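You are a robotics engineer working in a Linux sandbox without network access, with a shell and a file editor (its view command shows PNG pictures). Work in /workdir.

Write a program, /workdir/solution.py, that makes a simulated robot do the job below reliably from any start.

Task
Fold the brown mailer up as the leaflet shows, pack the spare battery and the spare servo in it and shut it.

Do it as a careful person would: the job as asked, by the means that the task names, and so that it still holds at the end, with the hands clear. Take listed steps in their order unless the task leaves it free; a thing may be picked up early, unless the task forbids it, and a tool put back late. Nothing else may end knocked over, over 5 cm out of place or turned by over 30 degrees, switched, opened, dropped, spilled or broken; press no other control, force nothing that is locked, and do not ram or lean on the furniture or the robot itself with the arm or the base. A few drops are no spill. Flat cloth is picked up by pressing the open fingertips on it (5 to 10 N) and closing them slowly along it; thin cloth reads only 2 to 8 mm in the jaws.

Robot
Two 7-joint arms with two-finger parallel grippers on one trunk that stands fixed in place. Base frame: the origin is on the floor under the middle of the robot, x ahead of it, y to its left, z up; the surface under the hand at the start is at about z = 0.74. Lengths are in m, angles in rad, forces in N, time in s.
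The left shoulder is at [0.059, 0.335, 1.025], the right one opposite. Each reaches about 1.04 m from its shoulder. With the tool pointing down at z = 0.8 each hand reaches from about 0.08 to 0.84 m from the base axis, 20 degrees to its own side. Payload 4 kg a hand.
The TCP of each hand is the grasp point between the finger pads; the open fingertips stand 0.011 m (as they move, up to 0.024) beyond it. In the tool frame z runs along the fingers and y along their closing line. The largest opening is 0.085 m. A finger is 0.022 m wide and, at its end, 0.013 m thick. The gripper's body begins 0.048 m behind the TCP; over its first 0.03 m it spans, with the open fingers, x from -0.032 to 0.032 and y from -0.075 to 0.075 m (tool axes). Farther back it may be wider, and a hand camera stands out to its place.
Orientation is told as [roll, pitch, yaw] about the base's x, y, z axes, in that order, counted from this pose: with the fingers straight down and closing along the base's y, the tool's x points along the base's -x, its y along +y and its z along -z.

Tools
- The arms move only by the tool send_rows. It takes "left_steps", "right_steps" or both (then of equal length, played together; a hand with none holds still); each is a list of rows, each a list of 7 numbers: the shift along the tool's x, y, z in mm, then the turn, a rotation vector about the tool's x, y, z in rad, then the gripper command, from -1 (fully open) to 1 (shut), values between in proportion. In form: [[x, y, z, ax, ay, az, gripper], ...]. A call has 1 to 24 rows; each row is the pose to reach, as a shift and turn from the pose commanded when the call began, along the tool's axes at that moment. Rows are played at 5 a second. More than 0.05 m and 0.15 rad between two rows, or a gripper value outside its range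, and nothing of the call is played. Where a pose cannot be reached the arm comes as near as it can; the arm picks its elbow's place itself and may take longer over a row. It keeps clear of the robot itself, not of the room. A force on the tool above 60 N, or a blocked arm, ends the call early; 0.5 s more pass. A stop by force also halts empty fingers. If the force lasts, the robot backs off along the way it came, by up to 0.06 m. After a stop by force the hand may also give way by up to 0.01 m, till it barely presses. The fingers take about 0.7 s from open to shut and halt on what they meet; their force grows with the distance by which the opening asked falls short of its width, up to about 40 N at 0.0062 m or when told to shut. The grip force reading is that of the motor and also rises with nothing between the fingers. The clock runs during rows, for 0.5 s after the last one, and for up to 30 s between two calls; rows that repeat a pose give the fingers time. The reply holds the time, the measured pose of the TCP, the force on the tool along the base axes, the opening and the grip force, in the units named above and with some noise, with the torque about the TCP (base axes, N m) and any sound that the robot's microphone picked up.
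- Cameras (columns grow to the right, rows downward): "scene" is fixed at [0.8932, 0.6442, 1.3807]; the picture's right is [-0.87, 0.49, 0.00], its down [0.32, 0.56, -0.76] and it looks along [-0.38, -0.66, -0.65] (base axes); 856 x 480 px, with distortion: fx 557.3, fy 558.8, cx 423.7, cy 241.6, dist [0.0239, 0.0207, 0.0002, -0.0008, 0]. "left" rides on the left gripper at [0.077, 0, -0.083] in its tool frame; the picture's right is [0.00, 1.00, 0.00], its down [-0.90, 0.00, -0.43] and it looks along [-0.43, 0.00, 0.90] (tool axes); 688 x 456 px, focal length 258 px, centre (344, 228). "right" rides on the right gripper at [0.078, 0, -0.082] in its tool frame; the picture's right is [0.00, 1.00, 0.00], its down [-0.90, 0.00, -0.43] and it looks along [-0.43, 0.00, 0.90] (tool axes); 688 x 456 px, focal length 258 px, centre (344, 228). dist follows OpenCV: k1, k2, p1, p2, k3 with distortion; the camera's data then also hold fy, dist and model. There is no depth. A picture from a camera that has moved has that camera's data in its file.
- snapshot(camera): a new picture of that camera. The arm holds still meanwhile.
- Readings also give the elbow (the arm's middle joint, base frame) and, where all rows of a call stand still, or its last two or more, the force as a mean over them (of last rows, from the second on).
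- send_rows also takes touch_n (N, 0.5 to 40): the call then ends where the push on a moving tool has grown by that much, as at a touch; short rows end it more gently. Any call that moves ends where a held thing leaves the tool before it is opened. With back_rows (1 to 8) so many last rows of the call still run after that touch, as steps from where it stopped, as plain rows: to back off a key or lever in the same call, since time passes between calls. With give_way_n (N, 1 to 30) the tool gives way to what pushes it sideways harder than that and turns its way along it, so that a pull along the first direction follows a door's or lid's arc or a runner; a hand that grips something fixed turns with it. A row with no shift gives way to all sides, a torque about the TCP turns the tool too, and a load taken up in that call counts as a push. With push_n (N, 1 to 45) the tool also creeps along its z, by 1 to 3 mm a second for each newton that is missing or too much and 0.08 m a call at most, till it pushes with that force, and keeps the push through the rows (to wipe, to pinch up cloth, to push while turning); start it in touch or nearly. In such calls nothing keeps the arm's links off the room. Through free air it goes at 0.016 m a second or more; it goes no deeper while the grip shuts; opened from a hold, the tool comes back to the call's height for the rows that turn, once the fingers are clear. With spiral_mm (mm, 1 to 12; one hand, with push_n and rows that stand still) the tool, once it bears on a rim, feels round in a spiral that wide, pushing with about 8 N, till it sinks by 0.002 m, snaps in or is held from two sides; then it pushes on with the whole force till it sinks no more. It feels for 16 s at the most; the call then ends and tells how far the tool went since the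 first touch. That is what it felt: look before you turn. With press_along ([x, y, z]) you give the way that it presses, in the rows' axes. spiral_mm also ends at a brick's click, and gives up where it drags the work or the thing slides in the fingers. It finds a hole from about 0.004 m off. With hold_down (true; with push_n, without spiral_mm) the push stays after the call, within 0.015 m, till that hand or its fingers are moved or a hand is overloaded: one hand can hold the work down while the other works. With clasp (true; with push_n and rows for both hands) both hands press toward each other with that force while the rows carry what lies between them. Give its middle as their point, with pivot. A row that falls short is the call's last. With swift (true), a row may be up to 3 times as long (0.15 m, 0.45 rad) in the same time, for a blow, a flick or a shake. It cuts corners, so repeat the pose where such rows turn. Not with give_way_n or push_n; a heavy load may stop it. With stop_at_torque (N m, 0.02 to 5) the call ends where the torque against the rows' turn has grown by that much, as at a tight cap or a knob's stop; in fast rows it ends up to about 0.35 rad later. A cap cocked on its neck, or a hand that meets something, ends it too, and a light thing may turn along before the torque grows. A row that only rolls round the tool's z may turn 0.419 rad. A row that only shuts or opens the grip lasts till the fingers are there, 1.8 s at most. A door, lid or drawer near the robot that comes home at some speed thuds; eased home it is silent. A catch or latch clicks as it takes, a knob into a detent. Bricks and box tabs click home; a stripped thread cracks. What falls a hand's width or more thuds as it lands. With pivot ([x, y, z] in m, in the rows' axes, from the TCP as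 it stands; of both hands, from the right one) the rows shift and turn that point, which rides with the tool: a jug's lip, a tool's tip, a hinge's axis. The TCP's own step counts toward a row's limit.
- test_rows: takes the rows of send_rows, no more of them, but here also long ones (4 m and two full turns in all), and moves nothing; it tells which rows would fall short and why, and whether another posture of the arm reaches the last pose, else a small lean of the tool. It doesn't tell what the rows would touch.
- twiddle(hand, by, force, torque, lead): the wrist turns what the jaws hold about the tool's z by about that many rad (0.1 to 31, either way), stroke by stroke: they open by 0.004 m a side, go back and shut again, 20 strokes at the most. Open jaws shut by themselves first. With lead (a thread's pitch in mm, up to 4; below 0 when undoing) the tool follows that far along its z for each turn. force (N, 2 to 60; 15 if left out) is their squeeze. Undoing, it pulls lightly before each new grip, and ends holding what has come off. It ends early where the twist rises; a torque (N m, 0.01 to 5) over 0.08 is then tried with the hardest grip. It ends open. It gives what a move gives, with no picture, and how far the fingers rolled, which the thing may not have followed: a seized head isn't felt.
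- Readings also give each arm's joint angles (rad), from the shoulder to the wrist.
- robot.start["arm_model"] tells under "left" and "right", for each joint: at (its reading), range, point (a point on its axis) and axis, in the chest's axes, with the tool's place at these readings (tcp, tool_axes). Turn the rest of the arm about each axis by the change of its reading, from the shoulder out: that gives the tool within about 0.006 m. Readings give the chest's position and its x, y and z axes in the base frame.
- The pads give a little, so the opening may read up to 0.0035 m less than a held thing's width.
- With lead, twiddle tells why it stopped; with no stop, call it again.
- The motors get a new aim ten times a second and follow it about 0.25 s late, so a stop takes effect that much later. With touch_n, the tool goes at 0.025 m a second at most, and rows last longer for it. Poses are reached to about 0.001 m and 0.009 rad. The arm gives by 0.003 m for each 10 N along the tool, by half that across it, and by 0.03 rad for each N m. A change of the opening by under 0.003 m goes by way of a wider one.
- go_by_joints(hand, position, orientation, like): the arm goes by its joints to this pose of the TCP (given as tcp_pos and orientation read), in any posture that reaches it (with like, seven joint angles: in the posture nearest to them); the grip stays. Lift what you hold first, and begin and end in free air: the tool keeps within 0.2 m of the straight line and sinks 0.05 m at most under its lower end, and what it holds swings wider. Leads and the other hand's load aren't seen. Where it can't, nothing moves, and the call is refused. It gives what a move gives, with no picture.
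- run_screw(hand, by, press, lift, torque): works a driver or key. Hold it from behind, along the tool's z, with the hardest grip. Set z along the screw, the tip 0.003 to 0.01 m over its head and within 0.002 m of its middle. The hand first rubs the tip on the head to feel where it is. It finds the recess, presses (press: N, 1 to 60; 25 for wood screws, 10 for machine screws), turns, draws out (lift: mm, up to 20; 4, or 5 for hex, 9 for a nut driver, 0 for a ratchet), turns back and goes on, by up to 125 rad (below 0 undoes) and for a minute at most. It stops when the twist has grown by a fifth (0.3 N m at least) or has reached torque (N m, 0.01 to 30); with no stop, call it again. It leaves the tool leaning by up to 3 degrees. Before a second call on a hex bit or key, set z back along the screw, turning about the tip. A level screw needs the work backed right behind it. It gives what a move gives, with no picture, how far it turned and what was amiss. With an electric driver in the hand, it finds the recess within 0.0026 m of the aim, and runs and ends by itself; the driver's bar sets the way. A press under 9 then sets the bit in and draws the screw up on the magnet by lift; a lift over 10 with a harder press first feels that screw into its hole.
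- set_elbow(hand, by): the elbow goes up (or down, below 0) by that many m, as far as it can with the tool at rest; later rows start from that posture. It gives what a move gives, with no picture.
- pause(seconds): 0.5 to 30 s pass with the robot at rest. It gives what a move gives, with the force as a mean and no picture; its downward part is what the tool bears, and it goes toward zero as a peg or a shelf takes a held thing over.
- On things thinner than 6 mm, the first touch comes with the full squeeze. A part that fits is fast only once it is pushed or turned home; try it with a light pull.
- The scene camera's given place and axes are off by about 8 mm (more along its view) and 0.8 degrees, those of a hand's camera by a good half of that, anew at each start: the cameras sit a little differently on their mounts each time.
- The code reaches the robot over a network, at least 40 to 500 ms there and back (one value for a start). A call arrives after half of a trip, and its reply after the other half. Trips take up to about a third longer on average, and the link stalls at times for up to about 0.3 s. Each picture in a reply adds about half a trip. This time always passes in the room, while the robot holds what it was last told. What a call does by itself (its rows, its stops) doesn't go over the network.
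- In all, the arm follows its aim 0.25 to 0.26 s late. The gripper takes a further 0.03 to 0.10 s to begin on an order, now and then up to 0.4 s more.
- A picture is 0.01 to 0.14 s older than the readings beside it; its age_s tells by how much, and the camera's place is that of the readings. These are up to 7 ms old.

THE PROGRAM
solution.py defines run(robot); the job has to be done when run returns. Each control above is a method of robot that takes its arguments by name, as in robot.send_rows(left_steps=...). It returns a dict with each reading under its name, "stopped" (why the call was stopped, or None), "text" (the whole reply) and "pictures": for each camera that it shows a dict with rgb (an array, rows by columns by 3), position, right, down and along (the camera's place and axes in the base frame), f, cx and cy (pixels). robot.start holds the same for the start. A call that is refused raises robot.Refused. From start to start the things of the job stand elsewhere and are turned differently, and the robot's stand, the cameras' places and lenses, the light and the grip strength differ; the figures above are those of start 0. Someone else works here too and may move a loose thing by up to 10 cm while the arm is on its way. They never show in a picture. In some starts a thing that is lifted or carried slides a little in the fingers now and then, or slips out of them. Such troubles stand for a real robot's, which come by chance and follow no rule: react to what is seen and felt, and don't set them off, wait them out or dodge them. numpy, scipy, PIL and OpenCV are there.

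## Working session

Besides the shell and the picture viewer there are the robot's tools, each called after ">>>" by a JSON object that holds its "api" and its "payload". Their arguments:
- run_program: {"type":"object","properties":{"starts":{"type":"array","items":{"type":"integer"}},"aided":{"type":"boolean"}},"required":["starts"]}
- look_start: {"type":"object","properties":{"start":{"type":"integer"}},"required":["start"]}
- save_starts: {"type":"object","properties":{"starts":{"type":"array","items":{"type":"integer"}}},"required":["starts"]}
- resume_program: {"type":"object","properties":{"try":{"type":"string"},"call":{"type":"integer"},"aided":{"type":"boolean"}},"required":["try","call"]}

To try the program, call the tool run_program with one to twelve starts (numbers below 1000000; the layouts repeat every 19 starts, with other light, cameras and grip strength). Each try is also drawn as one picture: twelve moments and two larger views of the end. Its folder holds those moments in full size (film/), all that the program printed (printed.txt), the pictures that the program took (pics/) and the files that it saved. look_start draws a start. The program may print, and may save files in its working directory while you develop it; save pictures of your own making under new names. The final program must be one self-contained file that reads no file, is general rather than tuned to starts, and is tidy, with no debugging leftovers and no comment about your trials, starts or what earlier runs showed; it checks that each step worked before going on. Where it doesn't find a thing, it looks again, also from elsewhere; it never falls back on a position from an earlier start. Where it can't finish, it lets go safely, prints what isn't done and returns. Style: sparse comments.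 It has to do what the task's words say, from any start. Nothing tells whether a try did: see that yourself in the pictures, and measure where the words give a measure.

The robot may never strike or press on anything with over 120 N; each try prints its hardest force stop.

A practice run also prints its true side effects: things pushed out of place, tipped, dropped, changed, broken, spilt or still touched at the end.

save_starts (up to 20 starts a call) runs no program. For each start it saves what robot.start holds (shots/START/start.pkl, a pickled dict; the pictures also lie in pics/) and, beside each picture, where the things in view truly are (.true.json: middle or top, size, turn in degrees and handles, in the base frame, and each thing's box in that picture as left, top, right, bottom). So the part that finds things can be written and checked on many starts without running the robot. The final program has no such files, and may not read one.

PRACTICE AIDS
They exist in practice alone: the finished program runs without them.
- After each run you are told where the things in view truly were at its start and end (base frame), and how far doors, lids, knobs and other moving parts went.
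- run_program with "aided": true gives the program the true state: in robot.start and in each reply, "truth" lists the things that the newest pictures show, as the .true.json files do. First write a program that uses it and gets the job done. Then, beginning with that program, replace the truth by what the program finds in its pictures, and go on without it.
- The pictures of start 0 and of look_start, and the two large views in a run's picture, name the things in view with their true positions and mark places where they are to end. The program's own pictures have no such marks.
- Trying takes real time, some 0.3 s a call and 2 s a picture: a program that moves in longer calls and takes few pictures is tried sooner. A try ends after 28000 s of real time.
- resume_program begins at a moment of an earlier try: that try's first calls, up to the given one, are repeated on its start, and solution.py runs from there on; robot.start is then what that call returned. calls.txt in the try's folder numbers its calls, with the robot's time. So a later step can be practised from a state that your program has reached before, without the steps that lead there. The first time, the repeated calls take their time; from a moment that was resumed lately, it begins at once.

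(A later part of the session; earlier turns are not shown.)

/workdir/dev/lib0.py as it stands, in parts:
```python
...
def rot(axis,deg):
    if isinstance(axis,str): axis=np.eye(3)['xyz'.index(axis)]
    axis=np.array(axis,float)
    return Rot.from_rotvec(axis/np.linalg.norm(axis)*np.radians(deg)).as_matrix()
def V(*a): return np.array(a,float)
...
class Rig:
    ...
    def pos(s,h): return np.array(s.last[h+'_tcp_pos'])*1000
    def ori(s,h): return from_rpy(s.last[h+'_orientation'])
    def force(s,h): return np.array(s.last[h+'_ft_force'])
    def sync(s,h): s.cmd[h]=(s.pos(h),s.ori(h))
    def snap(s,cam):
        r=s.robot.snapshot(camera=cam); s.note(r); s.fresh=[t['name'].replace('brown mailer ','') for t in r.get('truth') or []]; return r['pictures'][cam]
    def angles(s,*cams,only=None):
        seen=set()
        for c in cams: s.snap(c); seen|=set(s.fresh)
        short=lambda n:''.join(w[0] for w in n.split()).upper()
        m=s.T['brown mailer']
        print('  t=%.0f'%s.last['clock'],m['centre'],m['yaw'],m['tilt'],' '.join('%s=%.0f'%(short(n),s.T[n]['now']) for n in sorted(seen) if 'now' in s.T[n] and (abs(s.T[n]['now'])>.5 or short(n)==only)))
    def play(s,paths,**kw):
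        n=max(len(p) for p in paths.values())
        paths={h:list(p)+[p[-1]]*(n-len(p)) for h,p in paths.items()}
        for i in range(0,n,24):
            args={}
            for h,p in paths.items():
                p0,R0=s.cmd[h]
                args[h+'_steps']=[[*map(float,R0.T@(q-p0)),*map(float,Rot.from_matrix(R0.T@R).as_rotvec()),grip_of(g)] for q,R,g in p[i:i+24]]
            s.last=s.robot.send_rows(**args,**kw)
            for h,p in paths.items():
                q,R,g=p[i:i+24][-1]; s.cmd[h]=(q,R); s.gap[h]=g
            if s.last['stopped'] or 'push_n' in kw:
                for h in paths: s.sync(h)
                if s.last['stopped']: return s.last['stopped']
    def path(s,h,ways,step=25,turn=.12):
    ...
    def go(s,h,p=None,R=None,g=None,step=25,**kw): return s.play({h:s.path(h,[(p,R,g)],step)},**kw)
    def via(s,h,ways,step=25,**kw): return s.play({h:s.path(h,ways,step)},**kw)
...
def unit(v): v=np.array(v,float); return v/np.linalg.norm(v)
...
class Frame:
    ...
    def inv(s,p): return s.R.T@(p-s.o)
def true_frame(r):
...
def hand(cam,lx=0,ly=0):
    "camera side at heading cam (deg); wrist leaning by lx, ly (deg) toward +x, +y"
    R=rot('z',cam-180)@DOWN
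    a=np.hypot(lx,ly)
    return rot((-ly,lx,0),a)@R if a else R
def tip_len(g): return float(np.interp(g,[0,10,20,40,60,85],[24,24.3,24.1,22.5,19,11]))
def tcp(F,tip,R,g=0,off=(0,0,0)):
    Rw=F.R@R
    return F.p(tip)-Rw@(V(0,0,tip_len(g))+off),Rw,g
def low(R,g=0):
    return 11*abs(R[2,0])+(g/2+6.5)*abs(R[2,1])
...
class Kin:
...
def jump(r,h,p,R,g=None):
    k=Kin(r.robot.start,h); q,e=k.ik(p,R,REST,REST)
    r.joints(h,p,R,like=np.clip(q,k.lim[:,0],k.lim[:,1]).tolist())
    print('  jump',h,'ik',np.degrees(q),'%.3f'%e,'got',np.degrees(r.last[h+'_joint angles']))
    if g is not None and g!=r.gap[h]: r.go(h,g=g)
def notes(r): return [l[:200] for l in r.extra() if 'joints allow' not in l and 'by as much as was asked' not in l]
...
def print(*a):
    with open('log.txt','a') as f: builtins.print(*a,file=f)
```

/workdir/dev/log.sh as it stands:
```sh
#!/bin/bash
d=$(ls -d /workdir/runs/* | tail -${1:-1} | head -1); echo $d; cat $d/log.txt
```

```bash
cd /workdir
python3 -c "import matplotlib" ; cat > dev/e4.py <<'EOF'
def tip(r,F,h): return F.inv(r.pos(h)+r.ori(h)[:,2]*tip_len(r.gap[h]))
def rep(r,F,tag,h):
    print(tag,'tip',tip(r,F,h),'err',F.R.T@(r.pos(h)-r.cmd[h][0]),np.degrees(F.R.T@Rot.from_matrix(r.ori(h)@r.cmd[h][1].T).as_rotvec()),'f',F.R.T@r.force(h),'tq',F.R.T@np.array(r.last[h+'_ft_torque'])*100,'gap %.1f'%(r.last[h+'_finger_gap']*1000),(r.last['stopped'] or '')[:20],notes(r))
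def hold(r,F,h,x,y,R,n=30,g=0,along=(0,0,-1)):
    r.via(h,[tcp(F,(x,y,low(R,g)+7),R,g)])
    r.go(h,r.cmd[h][0]-V(0,0,10),step=1.5,touch_n=2)
    r.play({h:[(*r.cmd[h],g)]*7},push_n=n,hold_down=True,press_along=(r.cmd[h][1].T@F.R@unit(along)).tolist()); rep(r,F,'hold',h)
def up(r,h,d=80): r.sync(h); r.via(h,[(r.cmd[h][0]+V(0,0,8),),(r.cmd[h][0]+V(0,0,d),)])
cosd=lambda a:np.cos(np.radians(a)); sind=lambda a:np.sin(np.radians(a))
EOF
cat > dev/e5.py <<'EOF'
def run(robot):
    r=Rig(robot)
    up(r,'left',150); r.go('left',r.cmd['left'][0]+V(0,150,0)); r.angles('left','right'); F=true_frame(r)
    def at(a,g,depth=26): 
        return tcp(F,(28,-46.5-(52-depth)*cosd(a),1.5+(52-depth)*sind(a)),rot('x',90-a)@hand(0),3)[:2]+(g,)
    jump(r,'right',*at(65,30,-50))
    a0=65
    for amax in (120,135,150,160):
        r.via('right',[at(a0,30,-20),at(a0,30)]); r.via('right',[at(a0,0)]*4); rep(r,F,'grip','right')
        r.via('right',[at(a,0) for a in np.arange(a0,amax+1,5)]+[at(amax,0)]*3); rep(r,F,amax,'right'); r.angles('right','left')
        a0=round((.68*amax-12)/5)*5
        r.via('right',[at(a,0) for a in np.arange(amax,a0-1,-5)]+[at(a0,0)]*3); rep(r,F,a0,'right')
        r.via('right',[at(a0,30)]*3+[at(a0,30,-20)]); r.angles('right'); F=true_frame(r)
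EOF
cat dev/lib0.py dev/e4.py dev/e5.py > solution.py; tail -3 runs/011_start16/calls.txt
```

```text
51 149.7 s pause
52 149.9 s snapshot
53 150.3 s snapshotTraceback (most recent call last):
  File "<string>", line 1, in <module>
    import matplotlib
ModuleNotFoundError: No module named 'matplotlib'
```

>>> {"api": "resume_program", "payload": {"try": "011_start16", "call": 45, "aided": true}}

```text
start 16: the program ran to its end; ended at 153 s after 38 calls; force stops 0; side effects: none; picture: runs/012_start16/film.png
truly, at the start (base frame, m): brown mailer middle [0.46, 0.121, 0.741], turned -97.0 degrees; spare battery middle [0.61, -0.096, 0.748], turned -108.0 degrees; brown mailer inside top [0.464, 0.121, 0.743], turned -97.0 degrees; spare servo middle [0.468, -0.167, 0.749], turned -28.0 degrees; brown mailer right inner wall middle [0.438, -0.041, 0.741], turned to -0.0 degrees (shut 90.0, open 0.0); brown mailer left wall top middle [0.477, 0.255, 0.741], turned to -0.0 degrees (shut 90.0, open 0.0); brown mailer left outer wall middle [0.473, 0.226, 0.741], turned to -0.0 degrees (shut 90.0, open 0.0); brown mailer left inner wall middle [0.481, 0.284, 0.741], turned to -0.0 degrees (shut 90.0, open 0.0); brown mailer left back ear middle [0.543, 0.206, 0.741], turned to 0.0 degrees (shut 90.0, open 0.0); brown mailer right wall top middle [0.442, -0.012, 0.741], turned to -0.0 degrees (shut 90.0, open 0.0); brown mailer left front ear middle [0.401, 0.225, 0.741], turned to -0.0 degrees (shut 90.0, open 0.0); brown mailer right back ear middle [0.518, 0.018, 0.741], turned to 0.0 degrees (shut 90.0, open 0.0); brown mailer right outer wall middle [0.446, 0.017, 0.741], turned to -0.0 degrees (shut 90.0, open 0.0); brown mailer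 right lid wing middle [0.592, 0.017, 0.741], turned to 0.0 degrees (shut 90.0, open 0.0); brown mailer left lid wing middle [0.614, 0.188, 0.741], turned to 0.0 degrees (shut 90.0, open 0.0); brown mailer back wall middle [0.532, 0.112, 0.741], turned to -0.0 degrees (shut 90.0, open 0.0)
truly, at the end (base frame, m): brown mailer middle [0.464, 0.123, 0.742], turned -99.0 degrees; spare battery middle [0.61, -0.096, 0.748], turned -108.0 degrees; brown mailer inside top [0.468, 0.122, 0.743], turned -99.0 degrees; spare servo middle [0.468, -0.167, 0.749], turned -28.0 degrees; brown mailer front wall middle [0.401, 0.133, 0.761], turned to 48.5 degrees (shut 90.0, open 0.0); brown mailer right front ear middle [0.387, 0.039, 0.76], turned to 0.0 degrees (shut 90.0, open 0.0); brown mailer left front ear middle [0.417, 0.226, 0.76], turned to 0.1 degrees (shut 90.0, open 0.0); brown mailer right outer wall middle [0.448, 0.019, 0.742], turned to 0.6 degrees (shut 90.0, open 0.0); brown mailer left wall top middle [0.485, 0.256, 0.742], turned to -0.0 degrees (shut 90.0, open 0.0); brown mailer left outer wall middle [0.48, 0.226, 0.742], turned to 0.1 degrees (shut 90.0, open 0.0); brown mailer left inner wall middle [0.49, 0.285, 0.742], turned to -0.0 degrees (shut 90.0, open 0.0); brown mailer left back ear middle [0.549, 0.205, 0.742], turned to 0.2 degrees (shut 90.0, open 0.0); brown mailer right wall top middle [0.443, -0.011, 0.742], turned to -0.0 degrees (shut 90.0, open 0.0); brown mailer right inner wall middle [0.439, -0.039, 0.742], turned to -0.0 degrees (shut 90.0, open 0.0); brown mailer back wall middle [0.536, 0.111, 0.741], turned to -0.0 degrees (shut 90.0, open 0.0); brown mailer left lid wing middle [0.62, 0.185, 0.742], turned to 0.1 degrees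 (shut 90.0, open 0.0)
truly, parts that move: brown mailer right inner wall turns from 90 (shut) to 0 (open) degrees: -0 at the start, -0 to -0 on the way, -0 at the end; brown mailer left wall top turns from 90 (shut) to 0 (open) degrees: -0 at the start, -0 to -0 on the way, -0 at the end; brown mailer left outer wall turns from 90 (shut) to 0 (open) degrees: -0 at the start, -0 to 0.2 on the way, 0.1 at the end; brown mailer left inner wall turns from 90 (shut) to 0 (open) degrees: -0 at the start, -0 to -0 on the way, -0 at the end; brown mailer left back ear turns from 90 (shut) to 0 (open) degrees: 0 at the start, 0 to 0.3 on the way, 0.2 at the end; brown mailer right wall top turns from 90 (shut) to 0 (open) degrees: -0 at the start, -0 to -0 on the way, -0 at the end; brown mailer left front ear turns from 90 (shut) to 0 (open) degrees: -0 at the start, -0 to 0.1 on the way, 0.1 at the end; brown mailer right back ear turns from 90 (shut) to 0 (open) degrees: 0 at the start, 0 to 0.7 on the way, 0.7 at the end
```

```bash
cd /workdir; dev/log.sh
```

```text
/workdir/runs/012_start16
  t=90 [0.463, 0.121, 0.742] -98.0 0 FW=55
  jump right ik [ 41.3  48.3 -47.7  94.8  66.8  68.  146.4] 0.000 got [ 42.1  47.5 -45.9  95.   65.7  66.5 146.7]
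grip tip [ 27.4 -58.3  28. ] err [-0.5 -0.9  2.8] [ 0.3  0.2 -0.1] f [-0.1  0.1  2.6] tq [ 9.5 -2.7  8. ] gap 2.7  []
120 tip [ 27.4 -40.5  30. ] err [ -0.5 -12.8   8.3] [15.1  0.2  0.1] f [-0.6 -0.8  5.7] tq [  9.1 -22.    3. ] gap 2.7  ['right hand out of reach, approached as far as the arm can: row 10 (row 10: joint 7 at its end (1 is at the shoulder); short by 0.005 m and 0.087 rad)']
  t=103 [0.462, 0.121, 0.741] -98.0 0 FW=105
70 tip [ 27.5 -62.3  25.4] err [ -0.4 -12.5  -3.6] [15.2  0.2  0.1] f [-1.3 -1.   5.7] tq [14.9  9.1  3. ] gap 2.7  []
  t=110 [0.464, 0.121, 0.742] -98.0 0 FW=54
grip tip [ 29.5 -61.5  23.5] err [  1.4 -11.6  -5.4] [14.9 -0.1  0. ] f [-0.9  0.5 -0.2] tq [-0.3 -5.1  0. ] gap 3.0  []
135 tip [ 28.7 -39.3  27.5] err [  0.6 -22.1  13.8] [30.4 -0.3 -0.2] f [0.8 1.1 1.1] tq [ 10.7 -11.6  -3. ] gap 3.0  ['right hand out of reach, approached as far as the arm can: row 12 (row 12: joint 7 at its end (1 is at the shoulder); short by 0.004 m and 0.087 rad)']
  t=117 [0.465, 0.121, 0.742] -98.0 0 FW=104 RBE=1 ROW=1
80 tip [ 28.3 -63.5  22. ] err [  0.2 -23.8 -10.5] [30.2 -0.1 -0.3] f [ 0.6 -1.9  3.4] tq [  3.7 -18.7  -1. ] gap 3.0  []
  t=124 [0.464, 0.121, 0.742] -98.0 0 FW=50 RBE=1 ROW=1
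grip tip [ 28.6 -61.8  21.2] err [  0.7 -22.  -11.2] [29.9  0.   0.1] f [-0.3  0.3  0.3] tq [-1.8 -1.3  1. ] gap 3.0  []
150 tip [ 28.1 -39.9  27.1] err [  0.2 -30.6  23.8] [45.   0.  -0.2] f [ 0.2 -0.8  1.1] tq [11.3 -8.4  1. ] gap 3.0  ['right hand out of reach, approached as far as the arm can: row 13 (row 13: joint 7 at its end (1 is at the shoulder); short by 0.004 m and 0.087 rad)']
  t=131 [0.465, 0.122, 0.742] -98.0 1 BW=1 FW=104 RBE=1 ROW=1
90 tip [ 28.2 -64.8  20.5] err [  0.1 -35.2 -14. ] [44.6 -0.  -0.4] f [-0.6  1.  -0.2] tq [-0.7 -2.1  2. ] gap 3.0  []
  t=138 [0.464, 0.122, 0.742] -99.0 0 FW=48 ROW=1
grip tip [ 29.4 -65.   19.6] err [  1.4 -35.4 -14.9] [44.7  0.1 -0.1] f [ 0.2 -0.6  1.5] tq [ 4.4 -2.4 -1. ] gap 2.7  []
160 tip [ 28.9 -39.4  26.3] err [  1.  -33.3  30.8] [54.1  0.  -0.4] f [ 0.2 -0.8  3.6] tq [  3.4 -15.7   2. ] gap 2.7  ['right hand out of reach, approached as far as the arm can: row 14 (row 14: joint 7 at its end (1 is at the shoulder); short by 0.004 m and 0.07 rad)']
  t=146 [0.464, 0.122, 0.742] -99.0 0 FW=106 RBE=1 ROW=1
95 tip [ 28.1 -66.3  18.3] err [  0.1 -42.4 -17.5] [54.5  0.1 -0.4] f [1.  0.6 3.3] tq [ 9.5 -2.6 -1. ] gap 2.7  []
  t=152 [0.464, 0.123, 0.742] -99.0 0 FW=48 ROW=1
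```

```bash
cd /workdir; python3 - <<'EOF'
s=open('dev/lib0.py').read()
s=s.replace("""            if s.last['stopped'] or 'push_n' in kw:
                for h in paths: s.sync(h)
                if s.last['stopped']: return s.last['stopped']""","""            short='out of reach' in s.last['text']
            if short: print('  SHORT',notes(s))
            if s.last['stopped'] or 'push_n' in kw or short:
                for h in paths: s.sync(h)
                if s.last['stopped'] or short: return s.last['stopped'] or 'short'""")
open('dev/lib0.py','w').write(s)
EOF
cat > dev/e5.py <<'EOF'
def run(robot):
    r=Rig(robot)
    up(r,'left',150); r.go('left',r.cmd['left'][0]+V(0,200,0)); r.angles('left','right'); F=true_frame(r)
    def at(a,g,depth=24): 
        return tcp(F,(28,-46.5-(52-depth)*cosd(a),1.5+(52-depth)*sind(a)),rot('x',90-a)@hand(180),3)[:2]+(g,)
    jump(r,'right',*at(65,30,-50))
    a0=65
    for amax,a1 in ((120,85),(135,90),(135,80),(145,100)):
        r.via('right',[at(a0,30,-20),at(a0,30)]); r.via('right',[at(a0,0)]*4)
        r.via('right',[at(a,0) for a in np.arange(a0,amax+1,5)]+[at(amax,0)]*3); rep(r,F,amax,'right'); r.angles('right')
        a0=a1
        r.via('right',[at(a,0) for a in np.arange(amax,a0-1,-5)]+[at(a0,0)]*3); rep(r,F,a0,'right')
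        r.via('right',[at(a0,g) for g in (8,12,16,20,24,28,32,36,40,40)]+[at(a0,40,-20)]); r.angles('right'); F=true_frame(r)
        r.last=robot.pause(seconds=20); r.angles('right')
EOF
cat dev/lib0.py dev/e4.py dev/e5.py > solution.py
```

```text
(no output)
```

>>> {"api": "resume_program", "payload": {"try": "011_start16", "call": 45, "aided": true}}

```text
start 16: the program ran to its end; ended at 244 s after 42 calls; force stops 0; side effects: none; picture: runs/013_start16/film.png
truly, at the start (base frame, m): brown mailer middle [0.46, 0.121, 0.741], turned -97.0 degrees; spare battery middle [0.61, -0.096, 0.748], turned -108.0 degrees; brown mailer inside top [0.464, 0.121, 0.743], turned -97.0 degrees; spare servo middle [0.468, -0.167, 0.749], turned -28.0 degrees; brown mailer right inner wall middle [0.438, -0.041, 0.741], turned to -0.0 degrees (shut 90.0, open 0.0); brown mailer left wall top middle [0.477, 0.255, 0.741], turned to -0.0 degrees (shut 90.0, open 0.0); brown mailer left outer wall middle [0.473, 0.226, 0.741], turned to -0.0 degrees (shut 90.0, open 0.0); brown mailer left inner wall middle [0.481, 0.284, 0.741], turned to -0.0 degrees (shut 90.0, open 0.0); brown mailer left back ear middle [0.543, 0.206, 0.741], turned to 0.0 degrees (shut 90.0, open 0.0); brown mailer right wall top middle [0.442, -0.012, 0.741], turned to -0.0 degrees (shut 90.0, open 0.0); brown mailer left front ear middle [0.401, 0.225, 0.741], turned to -0.0 degrees (shut 90.0, open 0.0); brown mailer right back ear middle [0.518, 0.018, 0.741], turned to 0.0 degrees (shut 90.0, open 0.0); brown mailer right outer wall middle [0.446, 0.017, 0.741], turned to -0.0 degrees (shut 90.0, open 0.0); brown mailer right lid wing middle [0.592, 0.017, 0.741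], turned to 0.0 degrees (shut 90.0, open 0.0); brown mailer left lid wing middle [0.614, 0.188, 0.741], turned to 0.0 degrees (shut 90.0, open 0.0); brown mailer back wall middle [0.532, 0.112, 0.741], turned to -0.0 degrees (shut 90.0, open 0.0)
truly, at the end (base frame, m): brown mailer middle [0.449, 0.124, 0.742], turned -99.0 degrees; spare battery middle [0.61, -0.096, 0.748], turned -108.0 degrees; brown mailer inside top [0.453, 0.123, 0.743], turned -99.0 degrees; spare servo middle [0.468, -0.167, 0.749], turned -28.0 degrees; brown mailer front wall middle [0.386, 0.133, 0.762], turned to 50.3 degrees (shut 90.0, open 0.0); brown mailer right front ear middle [0.372, 0.04, 0.761], turned to 0.0 degrees (shut 90.0, open 0.0); brown mailer right outer wall middle [0.433, 0.02, 0.742], turned to 0.4 degrees (shut 90.0, open 0.0); brown mailer back wall middle [0.521, 0.112, 0.742], turned to -0.3 degrees (shut 90.0, open 0.0); brown mailer right wall top middle [0.428, -0.01, 0.742], turned to -0.0 degrees (shut 90.0, open 0.0); brown mailer left front ear middle [0.402, 0.227, 0.761], turned to 0.1 degrees (shut 90.0, open 0.0); brown mailer right back ear middle [0.505, 0.019, 0.742], turned to 0.1 degrees (shut 90.0, open 0.0); brown mailer left inner wall middle [0.474, 0.285, 0.742], turned to -0.0 degrees (shut 90.0, open 0.0); brown mailer left outer wall middle [0.465, 0.227, 0.742], turned to 0.1 degrees (shut 90.0, open 0.0); brown mailer left wall top middle [0.47, 0.257, 0.742], turned to -0.0 degrees (shut 90.0, open 0.0); brown mailer right inner wall middle [0.423, -0.038, 0.742], turned to -0.0 degrees (shut 90.0, open 0.0); brown mailer left back ear middle [0.534, 0.206, 0.742], turned to 0.3 degrees (shut 90.0, open 0.0)
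truly, parts that move: brown mailer right inner wall turns from 90 (shut) to 0 (open) degrees: -0 at the start, -0 to -0 on the way, -0 at the end; brown mailer left wall top turns from 90 (shut) to 0 (open) degrees: -0 at the start, -0 to -0 on the way, -0 at the end; brown mailer left outer wall turns from 90 (shut) to 0 (open) degrees: -0 at the start, -0 to 0.2 on the way, 0.1 at the end; brown mailer left inner wall turns from 90 (shut) to 0 (open) degrees: -0 at the start, -0 to -0 on the way, -0 at the end; brown mailer left back ear turns from 90 (shut) to 0 (open) degrees: 0 at the start, 0 to 0.3 on the way, 0.3 at the end; brown mailer right wall top turns from 90 (shut) to 0 (open) degrees: -0 at the start, -0 to -0 on the way, -0 at the end; brown mailer left front ear turns from 90 (shut) to 0 (open) degrees: -0 at the start, -0 to 0.1 on the way, 0.1 at the end; brown mailer right back ear turns from 90 (shut) to 0 (open) degrees: 0 at the start, 0 to 0.1 on the way, 0.1 at the end
```

```bash
cd /workdir; dev/log.sh
```

```text
/workdir/runs/013_start16
  t=90 [0.463, 0.121, 0.742] -98.0 0 FW=55
  jump right ik [ 41.2  48.4 -47.8  94.8  66.8  68.  -33.6] 0.000 got [ 40.8  48.8 -48.7  94.8  67.4  68.6 -33.6]
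120 tip [ 29.1 -32.9  28.2] err [ 1.1 -0.4  2.4] [-0.1  0.  -0.1] f [1.  0.7 4.9] tq [  4.2 -15.6  11. ] gap 2.9  []
  t=108 [0.461, 0.12, 0.741] -98.0 0 FW=120
85 tip [ 27.  -49.9  32.3] err [-0.9 -1.   2.8] [0.1 0.2 0.3] f [-1.3  0.   3.8] tq [  1.5 -10.9   3. ] gap 2.9  []
  t=115 [0.468, 0.121, 0.742] -97.0 0 FW=64
  t=136 [0.468, 0.121, 0.742] -97.0 0 FW=64
135 tip [ 28.4 -27.1  21.3] err [ 0.4 -0.5 -0. ] [ 0.1 -0.  -0.1] f [-0.5  0.1  0.6] tq [ 1.1 -0.9  2. ] gap 0.3  []
  t=143 [0.478, 0.122, 0.742] -97.0 1 BW=-1 FW=50
90 tip [ 28.2 -45.9  29.5] err [ 0.2  0.6 -0.1] [-0.2 -0.   0.1] f [-0.9  0.3 -0.6] tq [ 0.1 -1.   4. ] gap 0.3  []
  t=152 [0.463, 0.123, 0.742] -98.0 1 BW=-1 FW=50
  t=174 [0.463, 0.123, 0.742] -98.0 1 BW=-1 FW=50
135 tip [ 27.6 -26.8  21.4] err [-0.3 -0.1 -0. ] [-0.2  0.2 -0. ] f [ 0.1 -1.2 -0.5] tq [-0.1  1.   0. ] gap 0.0  []
  t=181 [0.463, 0.123, 0.742] -98.0 1 BW=-1 FW=50
80 tip [ 28.1 -51.3  28.9] err [ 0.1  0.  -0.3] [ 0.1 -0.  -0.1] f [-0.2  0.2 -0.5] tq [ 0.3 -2.   1. ] gap 0.0  []
  t=188 [0.449, 0.124, 0.742] -99.0 0 BW=-1 FW=50
  t=209 [0.449, 0.124, 0.742] -99.0 0 BW=-1 FW=50
  SHORT ['right hand out of reach, approached as far as the arm can: row 14 (row 14: joint 6 at its end (1 is at the shoulder); short by 0.003 m and 0.052 rad)']
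145 tip [ 27.9 -25.1  19.3] err [0. 0. 0.] [0. 0. 0.] f [ 0.2 -0.8  0.1] tq [ 2.5  3.4 -3. ] gap 0.0  ['right hand out of reach, approached as far as the arm can: row 14 (row 14: joint 6 at its end (1 is at the shoulder); short by 0.003 m and 0.052 rad)']
  t=217 [0.449, 0.124, 0.742] -99.0 0 FW=50
  SHORT ['right hand out of reach, approached as far as the arm can: row 1 (row 1: joint 6 at its end (1 is at the shoulder); short by 0.004 m and 0.052 rad)']
100 tip [ 28.  -24.9  19.4] err [0. 0. 0.] [0. 0. 0.] f [-0.2  0.2  0.2] tq [0. 0. 1.] gap 0.0  ['right hand out of reach, approached as far as the arm can: row 1 (row 1: joint 6 at its end (1 is at the shoulder); short by 0.004 m and 0.052 rad)']
  t=223 [0.449, 0.124, 0.742] -99.0 0 FW=50
  t=244 [0.449, 0.124, 0.742] -99.0 0 FW=50
```

```bash
cd /workdir; cat > dev/e5.py <<'EOF'
def run(robot):
    r=Rig(robot)
    up(r,'left',60); r.angles('left','right'); F=true_frame(r)
    Rh=hand(160,-25,20)
    r.via('left',[tcp(F,(-30,62,60),Rh)]); hold(r,F,'left',-30,62,Rh,25)
    R=hand(-90,10,-15)
    def at(a,rad=40):
        c=V(25,-46.5-rad*cosd(a),1.5+rad*sind(a))+1.5*V(0,-sind(a),-cosd(a))
        return tcp(F,c,R,0,V(-11,0,0))
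    def meas(tag):
        r.last=robot.pause(seconds=3); f=F.R.T@r.force('right'); tq=F.R.T@np.array(r.last['right_ft_torque'])
        M=tq+np.cross((F.inv(r.pos('right'))-V(0,-46.5,1.5))/1000,f); r.snap('right')
        if 'front wall' not in r.fresh: r.snap('left')
        print(tag,'FW',r.T['front wall']['now'],'M %.3f'%M[0],f,r.T['brown mailer']['centre'],r.T['brown mailer']['tilt'])
    r.via('right',[tcp(F,(25,-120,60),R),tcp(F,(25,-115,12),R),at(35)]); a0=35
    for a in (55,70,85,100,120,100,80,60,45,100,140,110,90,70,50,120,155,120,90,70,50,130,165,175,150,120,100,90,80,70,60,45):
        r.via('right',[at(b) for b in np.linspace(a0,a,int(abs(a-a0)/6)+2)]); a0=a; meas(a)
    for i in range(3): r.last=robot.pause(seconds=27); meas('wait')
EOF
cat dev/lib0.py dev/e4.py dev/e5.py > solution.py
```

```text
(no output)
```

>>> {"api": "resume_program", "payload": {"try": "011_start16", "call": 45, "aided": true}}

```text
start 16: the program ran to its end; ended at 386 s after 113 calls; force stops 0; side effects: mailer back is still touched; picture: runs/014_start16/film.png
truly, at the start (base frame, m): brown mailer middle [0.46, 0.121, 0.741], turned -97.0 degrees; spare battery middle [0.61, -0.096, 0.748], turned -108.0 degrees; brown mailer inside top [0.464, 0.121, 0.743], turned -97.0 degrees; spare servo middle [0.468, -0.167, 0.749], turned -28.0 degrees; brown mailer right inner wall middle [0.438, -0.041, 0.741], turned to -0.0 degrees (shut 90.0, open 0.0); brown mailer left wall top middle [0.477, 0.255, 0.741], turned to -0.0 degrees (shut 90.0, open 0.0); brown mailer left outer wall middle [0.473, 0.226, 0.741], turned to -0.0 degrees (shut 90.0, open 0.0); brown mailer left inner wall middle [0.481, 0.284, 0.741], turned to -0.0 degrees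 (shut 90.0, open 0.0); brown mailer left back ear middle [0.543, 0.206, 0.741], turned to 0.0 degrees (shut 90.0, open 0.0); brown mailer right wall top middle [0.442, -0.012, 0.741], turned to -0.0 degrees (shut 90.0, open 0.0); brown mailer left front ear middle [0.401, 0.225, 0.741], turned to -0.0 degrees (shut 90.0, open 0.0); brown mailer right back ear middle [0.518, 0.018, 0.741], turned to 0.0 degrees (shut 90.0, open 0.0); brown mailer right outer wall middle [0.446, 0.017, 0.741], turned to -0.0 degrees (shut 90.0, open 0.0); brown mailer right lid wing middle [0.592, 0.017, 0.741], turned to 0.0 degrees (shut 90.0, open 0.0); brown mailer left lid wing middle [0.614, 0.188, 0.741], turned to 0.0 degrees (shut 90.0, open 0.0); brown mailer back wall middle [0.532, 0.112, 0.741], turned to -0.0 degrees (shut 90.0, open 0.0)
truly, at the end (base frame, m): brown mailer middle [0.466, 0.119, 0.742], turned -97.0 degrees; spare battery middle [0.61, -0.096, 0.748], turned -108.0 degrees; brown mailer inside top [0.47, 0.119, 0.743], turned -97.0 degrees; spare servo middle [0.468, -0.167, 0.749], turned -28.0 degrees; brown mailer back wall middle [0.538, 0.11, 0.741], turned to 0.1 degrees (shut 90.0, open 0.0); brown mailer left back ear middle [0.549, 0.204, 0.742], turned to 0.4 degrees (shut 90.0, open 0.0); brown mailer front wall middle [0.422, 0.125, 0.768], turned to 95.2 degrees (shut 90.0, open 0.0); brown mailer right front ear middle [0.398, 0.037, 0.768], turned to -38.7 degrees (shut 90.0, open 0.0); brown mailer left outer wall middle [0.479, 0.223, 0.742], turned to 0.2 degrees (shut 90.0, open 0.0); brown mailer lid middle [0.609, 0.1, 0.742], turned to 0.1 degrees (shut 90.0, open 0.0); brown mailer left lid wing middle [0.62, 0.186, 0.742],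 turned to 0.2 degrees (shut 90.0, open 0.0); brown mailer left wall top middle [0.483, 0.253, 0.742], turned to -0.0 degrees (shut 90.0, open 0.0); brown mailer left front ear middle [0.421, 0.216, 0.768], turned to -38.7 degrees (shut 90.0, open 0.0); brown mailer right outer wall middle [0.452, 0.015, 0.742], turned to 0.0 degrees (shut 90.0, open 0.0); brown mailer right back ear middle [0.524, 0.016, 0.742], turned to 0.1 degrees (shut 90.0, open 0.0); brown mailer left inner wall middle [0.487, 0.282, 0.742], turned to -0.0 degrees (shut 90.0, open 0.0)
truly, parts that move: brown mailer right inner wall turns from 90 (shut) to 0 (open) degrees: -0 at the start, -0 to -0 on the way, -0 at the end; brown mailer left wall top turns from 90 (shut) to 0 (open) degrees: -0 at the start, -0 to -0 on the way, -0 at the end; brown mailer left outer wall turns from 90 (shut) to 0 (open) degrees: -0 at the start, -0 to 0.4 on the way, 0.2 at the end; brown mailer left inner wall turns from 90 (shut) to 0 (open) degrees: -0 at the start, -0 to -0 on the way, -0 at the end; brown mailer left back ear turns from 90 (shut) to 0 (open) degrees: 0 at the start, 0 to 0.4 on the way, 0.4 at the end; brown mailer right wall top turns from 90 (shut) to 0 (open) degrees: -0 at the start, -0 to -0 on the way, -0 at the end; brown mailer left front ear turns from 90 (shut) to 0 (open) degrees: -0 at the start, -74.2 to 0.1 on the way, -38.7 at the end; brown mailer right back ear turns from 90 (shut) to 0 (open) degrees: 0 at the start, 0 to 0.1 on the way, 0.1 at the end
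```

```bash
cd /workdir; dev/log.sh
```

```text
/workdir/runs/014_start16
  t=87 [0.462, 0.121, 0.742] -98.0 0 FW=55
hold tip [-30.3  55.    8.1] err [0. 0. 0.] [0. 0. 0.] f [-2.1 -6.6 24.1] tq [-22.6   3.   -3. ] gap 0.2  []
55 FW 58.5 M 0.007 [0.9 0.2 0. ] [0.463, 0.12, 0.742] 0
70 FW 67.4 M 0.051 [-0.4 -0.5 -0.5] [0.463, 0.12, 0.743] 1
85 FW 78.9 M 0.062 [-0.4 -1.7  0.9] [0.463, 0.12, 0.743] 2
100 FW 93.3 M 0.148 [ 0.8 -2.8  1. ] [0.464, 0.12, 0.743] 2
120 FW 115.0 M 0.138 [ 0.9 -3.   2. ] [0.464, 0.12, 0.742] 1
100 FW 94.9 M -0.022 [ 1.6 -0.6  0.6] [0.464, 0.119, 0.743] 1
80 FW 73.5 M 0.065 [-0.2 -1.1  0. ] [0.464, 0.119, 0.743] 2
60 FW 65.9 M -0.009 [-0.3  0.3  0.1] [0.464, 0.119, 0.742] 1
45 FW 65.9 M -0.022 [0.  0.7 0. ] [0.464, 0.119, 0.742] 1
100 FW 94.1 M -0.010 [-0.7 -0.4  0.3] [0.464, 0.119, 0.743] 1
140 FW 135.3 M 0.138 [ 0.3 -2.8  2.3] [0.465, 0.119, 0.741] 0
110 FW 105.6 M 0.056 [ 0.2 -0.9  1.1] [0.465, 0.119, 0.742] 0
90 FW 84.0 M 0.014 [ 0.2 -0.3  0.7] [0.465, 0.119, 0.742] 1
70 FW 78.4 M -0.047 [0.6 0.3 0.3] [0.465, 0.119, 0.742] 1
50 FW 78.4 M -0.034 [ 0.   0.5 -0.6] [0.465, 0.119, 0.742] 1
120 FW 115.9 M 0.051 [ 0.8 -0.4  1.5] [0.465, 0.119, 0.742] 0
155 FW 144.8 M 0.373 [ 3.2 -4.1  8.5] [0.465, 0.119, 0.741] 0
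120 FW 115.4 M 0.099 [ 0.5 -2.3  0.3] [0.465, 0.119, 0.742] 0
90 FW 85.0 M -0.019 [ 0.2  0.3 -0.4] [0.465, 0.119, 0.742] 0
70 FW 85.0 M 0.060 [-0.5 -1.1 -0.2] [0.465, 0.119, 0.742] 0
50 FW 85.0 M -0.041 [ 0.2  0.7 -0.3] [0.465, 0.119, 0.742] 0
130 FW 126.6 M 0.104 [ 0.3 -2.   1.1] [0.465, 0.119, 0.741] 0
165 FW 150.7 M 0.731 [ 5.8 -7.9 16.9] [0.465, 0.119, 0.741] 0
175 FW 161.7 M 0.621 [ 6.2 -6.  14.5] [0.466, 0.119, 0.741] 0
150 FW 148.9 M 0.088 [-0.6 -0.2  2.6] [0.466, 0.119, 0.741] 0
120 FW 115.8 M 0.091 [-0.4 -1.2  1.5] [0.466, 0.119, 0.742] 0
100 FW 95.7 M 0.066 [ 0.3 -1.4  0.9] [0.466, 0.119, 0.742] 0
90 FW 95.3 M -0.034 [-0.2  0.6 -0.1] [0.466, 0.119, 0.742] 0
80 FW 95.3 M -0.093 [ 0.5  0.8 -0.1] [0.466, 0.119, 0.742] 0
70 FW 95.3 M 0.013 [ 0.5 -1.1  0.5] [0.466, 0.119, 0.742] 0
60 FW 95.3 M 0.012 [ 0.2 -0.8  0.5] [0.466, 0.119, 0.742] 0
45 FW 95.3 M -0.003 [0.1 0.2 0.1] [0.466, 0.119, 0.742] 0
wait FW 95.3 M -0.002 [-0.8 -0.2  0. ] [0.466, 0.119, 0.742] 0
wait FW 95.3 M 0.035 [ 0.1 -1.  -0.3] [0.466, 0.119, 0.742] 0
wait FW 95.2 M -0.047 [-0.9 -0.1  0.2] [0.466, 0.119, 0.742] 0
```

```bash
cd /workdir
cat > dev/model.py <<'EOF'
def arc(cx,cy,r,a0,a1,n=4): return [(cx+r*np.cos(a),cy+r*np.sin(a)) for a in np.radians(np.linspace(a0,a1,n))]
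def both(half): return half+[(-x,y) for x,y in half[::-1]]
def build_panels():
    "name: (parent, hinge point, hinge axis, outline) in the flat blank, mm"
    P={'floor':(None,None,None,both([(78.3,-46.5),(78.3,46.5)])),
       'front':('floor',(0,-46.5),(-1,0),both(arc(0,-98.5,10,90,0)+[(75,-98.5),(75,-46.5)])),
       'back':('floor',(0,46.5),(1,0),both([(75,46.5),(75,99.6)])),
       'lid':('back',(0,99.6),(1,0),both([(67.3,99.6),(67.3,189.1)])),
       'tuck':('lid',(0,189.1),(1,0),both([(62,189.1)]+arc(40,213.5,22,0,90,5)))}
    ear=[(75,49),(113,49),(117,53),(117,81.5),(92,96.5),(75,97.5)]
    side={'ear_f':('front',75,[(x,-y) for x,y in ear]),'ear_b':('back',75,ear),
          'outer':('floor',78.3,[(78.3,-48),(131.3,-48),(131.3,48),(78.3,48)]),
          'top':('outer',131.3,[(131.3,-44),(138.2,-44),(138.2,44),(131.3,44)]),
          'inner':('top',138.2,[(138.2,-44),(189,-41),(189,-9),(191.5,-8),(191.5,8),(189,9),(189,41),(138.2,44)]),
          'wing':('lid',67.3,[(67.3,102),(76,104),(85,109),(94,117),(102,127),(111.3,143),(111.3,167),(67.3,182)])}
    for s,t in ((1,'_r'),(-1,'_l')):
        for n,(par,x,poly) in side.items():
            P[n+t]=(par+t if par in side else par,(s*x,0),(0,-s),[(s*a,b) for a,b in poly])
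    return P
PANELS=build_panels()
def fold(ang):
    "name -> (R,t): flat point (x,y,z) to folded place"
    T={}
    for n,(par,pt,ax,_) in PANELS.items():
        if par is None: T[n]=(np.eye(3),np.zeros(3)); continue
        R=rot((*ax,0),ang.get(n,0.)); c=V(*pt,1.5); Rp,tp=T[par]
        T[n]=(Rp@R,Rp@(c-R@c)+tp)
    return T
def hand_boxes(g):
    t=tip_len(g); B=[]
    for s in (1,-1):
        for nm,x,y0,y1,z0,z1 in (('pad',11,g/2,g/2+6.5,t-37.5,t),('back',7.5,g/2+6.5,g/2+13,t-39,t-6),('knuckle',13.5,g/2+1,g/2+31 if g<60 else g/2+25,t-58,t-39),
                              ('inknuckle',19.5,max(2,g/2-12),g/2+16,-60,t-45),('link',19.5,45,75,-98,-36)):
            B.append((nm,V(-x,min(s*y0,s*y1),z0),V(x,max(s*y0,s*y1),z1)))
    B+=[('body',V(-32,-42,-100),V(32,42,-48)),('base',V(-36,-36,-160),V(36,36,-100)),('wrist',V(-42,-42,-330),V(42,42,-160)),
        ('cam',V(62,-15,-120),V(101,15,-82)),('bracket',V(36,-12,-128),V(65,12,-102)),('vision',V(36,-46,-195),V(88,46,-150))]
    return B
EOF
cat > dev/sim.py <<'EOF'
import sys,os,pickle,cv2,functools,builtins
import numpy as np
exec(open('/workdir/dev/lib0.py').read()); exec(open('/workdir/dev/model.py').read()); exec(open('/workdir/dev/e4.py').read())
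print=builtins.print
@functools.lru_cache(None)
def hand_pts(g):
    pts=[];names=[]
    for nm,lo,hi in hand_boxes(g):
        ax=[np.linspace(lo[i],hi[i],max(2,int((hi[i]-lo[i])/(4 if nm in('pad','back','knuckle') else 9))+1)) for i in range(3)]
        G=np.stack(np.meshgrid(*ax),-1).reshape(-1,3); G=G[((G==lo)|(G==hi)).any(1)]
        pts.append(G); names+=[nm]*len(G)
    return np.vstack(pts),np.array(names)
def poly_dist(P,poly):
    A=np.array(poly); B=np.roll(A,-1,0); d=B-A; w=P[:,None]-A
    t=np.clip((w*d).sum(-1)/np.maximum((d*d).sum(-1),1e-9),0,1); D=np.linalg.norm(w-t[...,None]*d,axis=-1).min(1)
    c=((A[:,1]>P[:,None,1])!=(B[:,1]>P[:,None,1]))&(P[:,None,0]<A[:,0]+w[...,1]*d[:,0]/np.where(d[:,1]==0,1e-9,d[:,1]))
    return np.where(c.sum(1)%2,0,D)
def clear(pose,ang,touch=(),limit=40):
    "pose in mailer frame; worst (dist, hand part, panel), pads may meet the panels in touch"
    p,R,g=pose; H,N=hand_pts(round(g)); W=H@R.T+p; out=[]
    fing=np.isin(N,('pad','back'))
    m=~fing; i=W[m,2].argmin(); out.append((W[m,2][i]-3,N[m][i],'table'))
    for n,(Rn,tn) in fold(ang).items():
        L=(W-tn)@Rn; poly=np.array(PANELS[n][3]); m=(abs(L[:,2]-1.5)<limit)&(L[:,:2]>poly.min(0)-limit).all(1)&(L[:,:2]<poly.max(0)+limit).all(1)
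        if n in touch or abs(Rn[2,2])>.999 and tn[2]<1: m&=~fing
        if not m.any(): continue
        D=np.hypot(poly_dist(L[m,:2],poly),L[m,2]-1.5)-1.5; i=D.argmin(); out.append((D[i],N[m][i],n))
    return min(out)
def between(a,b):
    H,N=hand_pts(round(a[2])); L=(H@a[1].T+a[0]-b[0])@b[1]; out=[]
    for nm,lo,hi in hand_boxes(b[2]):
        D=np.linalg.norm(np.maximum(0,np.maximum(lo-L,L-hi)),axis=1); i=D.argmin(); out.append((D[i],N[i],nm))
    return min(out)
F0=Frame(0,0,0,0)
def fmt(c): return '%.0f %s/%s'%c
def draw(ang,poses,az=-60,el=30,size=480,scale=1.2,centre=(0,0,70)):
    d=V(cosd(az)*cosd(el),sind(az)*cosd(el),sind(el)); r=unit(np.cross([0,0,1.],d)); u=np.cross(d,r)
    zb=np.full((size,size),-1e9); im=np.full((size,size,3),235,'u1'); Y,X=np.mgrid[:size,:size]
    def face(P,col):
        Q=np.c_[(P-centre)@r*scale+size/2,size/2-(P-centre)@u*scale,(P-centre)@d]
        n=np.cross(Q-Q.mean(0),np.roll(Q,-1,0)-Q.mean(0)).sum(0)
        if abs(n[2])<1e-6: return
        m=np.zeros((size,size),'u1'); q=np.round(Q[:,:2]).astype('i4'); cv2.fillPoly(m,[q],1); cv2.polylines(m,[q],True,2)
        z=np.clip(Q[0,2]-(n[0]*(X-Q[0,0])+n[1]*(Y-Q[0,1]))/n[2],Q[:,2].min(),Q[:,2].max()); k=(m>0)&(z>zb-.5)
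        nn=unit(np.cross(P-P.mean(0),np.roll(P,-1,0)-P.mean(0)).sum(0)); zb[k]=z[k]; im[k]=np.array(col)*(.6+.4*abs(nn@unit((.3,-.5,.8)))); im[k&(m==2)]=30
    for n,(R,t) in fold(ang).items(): face(np.array([(*q,1.5) for q in PANELS[n][3]])@R.T+t,(100,170,225))
    for (p,R,g),col in zip(poses,((220,140,120),(120,200,120))):
        for nm,lo,hi in hand_boxes(g):
            for a in range(3):
                b,c=(a+1)%3,(a+2)%3
                for e in (lo,hi):
                    P=np.zeros((4,3)); P[:,a]=e[a]; P[:,b]=[lo[b],hi[b],hi[b],lo[b]]; P[:,c]=[lo[c],lo[c],hi[c],hi[c]]; face(P@R.T+p,col)
    return im
START=pickle.load(open('/workdir/shots/16/start.pkl','rb')); KIN={h:Kin(START,h) for h in ('left','right')}
EOF
cat > dev/e6.py <<'EOF'
def edge_pose(F,hinge,out,rad,a,R,side,off=(0,0,0),z0=0):
    "finger's leading bottom edge (tool point side) at radius rad, angle a about the hinge"
    out=np.array(out,float); c=np.array(hinge,float)+rad*(out*cosd(a)+V(0,0,sind(a)))+V(0,0,z0)+off
    return tcp(F,c,R,0,side)
def run(robot):
    r=Rig(robot); F=true_frame(r)
    def relook(*c):
        r.angles(*c); return true_frame(r)
    # back flap by its tip
    Rh=hand(180,-20,0)
    jump(r,'left',*tcp(F,(-10,-10,100),Rh)); hold(r,F,'left',-10,-10,Rh,25,along=(0,.1,-1))
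    R=hand(90)
    jump(r,'right',*tcp(F,(0,252,100),R)); r.via('right',[tcp(F,(0,252,5),R),tcp(F,(0,252,.7),R)]); rep(r,F,'pre','right')
    r.go('right',r.cmd['right'][0]+F.R@V(0,-12,0),step=.8,touch_n=1.5); rep(r,F,'edge','right')
    L=tip(r,F,'right')[1]-11-46.5; print('L',L)
    at=lambda a,ov:edge_pose(F,(0,46.5,0),(0,1,0),L-ov,a,R,V(-11,0,0),z0=-1)
    r.via('right',[at(0,0),at(0,4),at(0,4),at(0,4)]); rep(r,F,'push','right')
    a0=0
    for a,ov in ((4,4.5),(8,5),(14,5.5),(20,6),(28,6),(36,6),(46,6)):
        r.via('right',[at(b,ov) for b in np.linspace(a0,a,5)[1:]]+[at(a,ov)]*3); a0=a; rep(r,F,a,'right'); r.angles('right','scene')
    r.go('right',r.cmd['right'][0]+F.R@V(0,15,25)); r.angles('right','scene')
    up(r,'right',80);up(r,'left',80); r.go('left',r.cmd['left'][0]+V(0,200,50)); F=relook('left','right')
    # left flap by its tip
    Rh=hand(-90,15,0)
    jump(r,'right',*tcp(F,(0,0,150),Rh)); hold(r,F,'right',0,0,Rh,25,along=(-.1,0,-1))
    R=hand(180)
    jump(r,'left',*tcp(F,(-207,0,100),R)); r.via('left',[tcp(F,(-207,0,5),R),tcp(F,(-207,0,.7),R)]); rep(r,F,'pre','left')
    r.go('left',r.cmd['left'][0]+F.R@V(12,0,0),step=.8,touch_n=1.5); rep(r,F,'edge','left')
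    L=-tip(r,F,'left')[0]-11-78.3; print('L',L)
    at=lambda a,ov:edge_pose(F,(-78.3,0,0),(-1,0,0),L-ov,a,R,V(-11,0,0),z0=-1)
    r.via('left',[at(0,0),at(0,4),at(0,4),at(0,4)]); rep(r,F,'push','left')
    a0=0
    for a,ov in ((4,4.5),(8,5),(14,6),(20,7),(28,7),(36,7),(46,7),(56,7)):
        r.via('left',[at(b,ov) for b in np.linspace(a0,a,5)[1:]]+[at(a,ov)]*3); a0=a; rep(r,F,a,'left'); r.angles('left')
    r.go('left',r.cmd['left'][0]+F.R@V(-15,0,25)); r.angles('left','scene')
EOF
sed -i "s/print(tag,'tip',tip(r,F,h),'err',F.R.T@(r.pos(h)-r.cmd\[h\]\[0\]),.*/print(tag,'tip',tip(r,F,h),'err',F.R.T@(r.pos(h)-r.cmd[h][0]),'f',F.R.T@r.force(h),'g%.0f'%(r.last[h+'_finger_gap']*1000),(r.last['stopped'] or '')[:17],notes(r) or '')/" dev/e4.py
cat dev/lib0.py dev/e4.py dev/e6.py > solution.py
```

```text
(no output)
```

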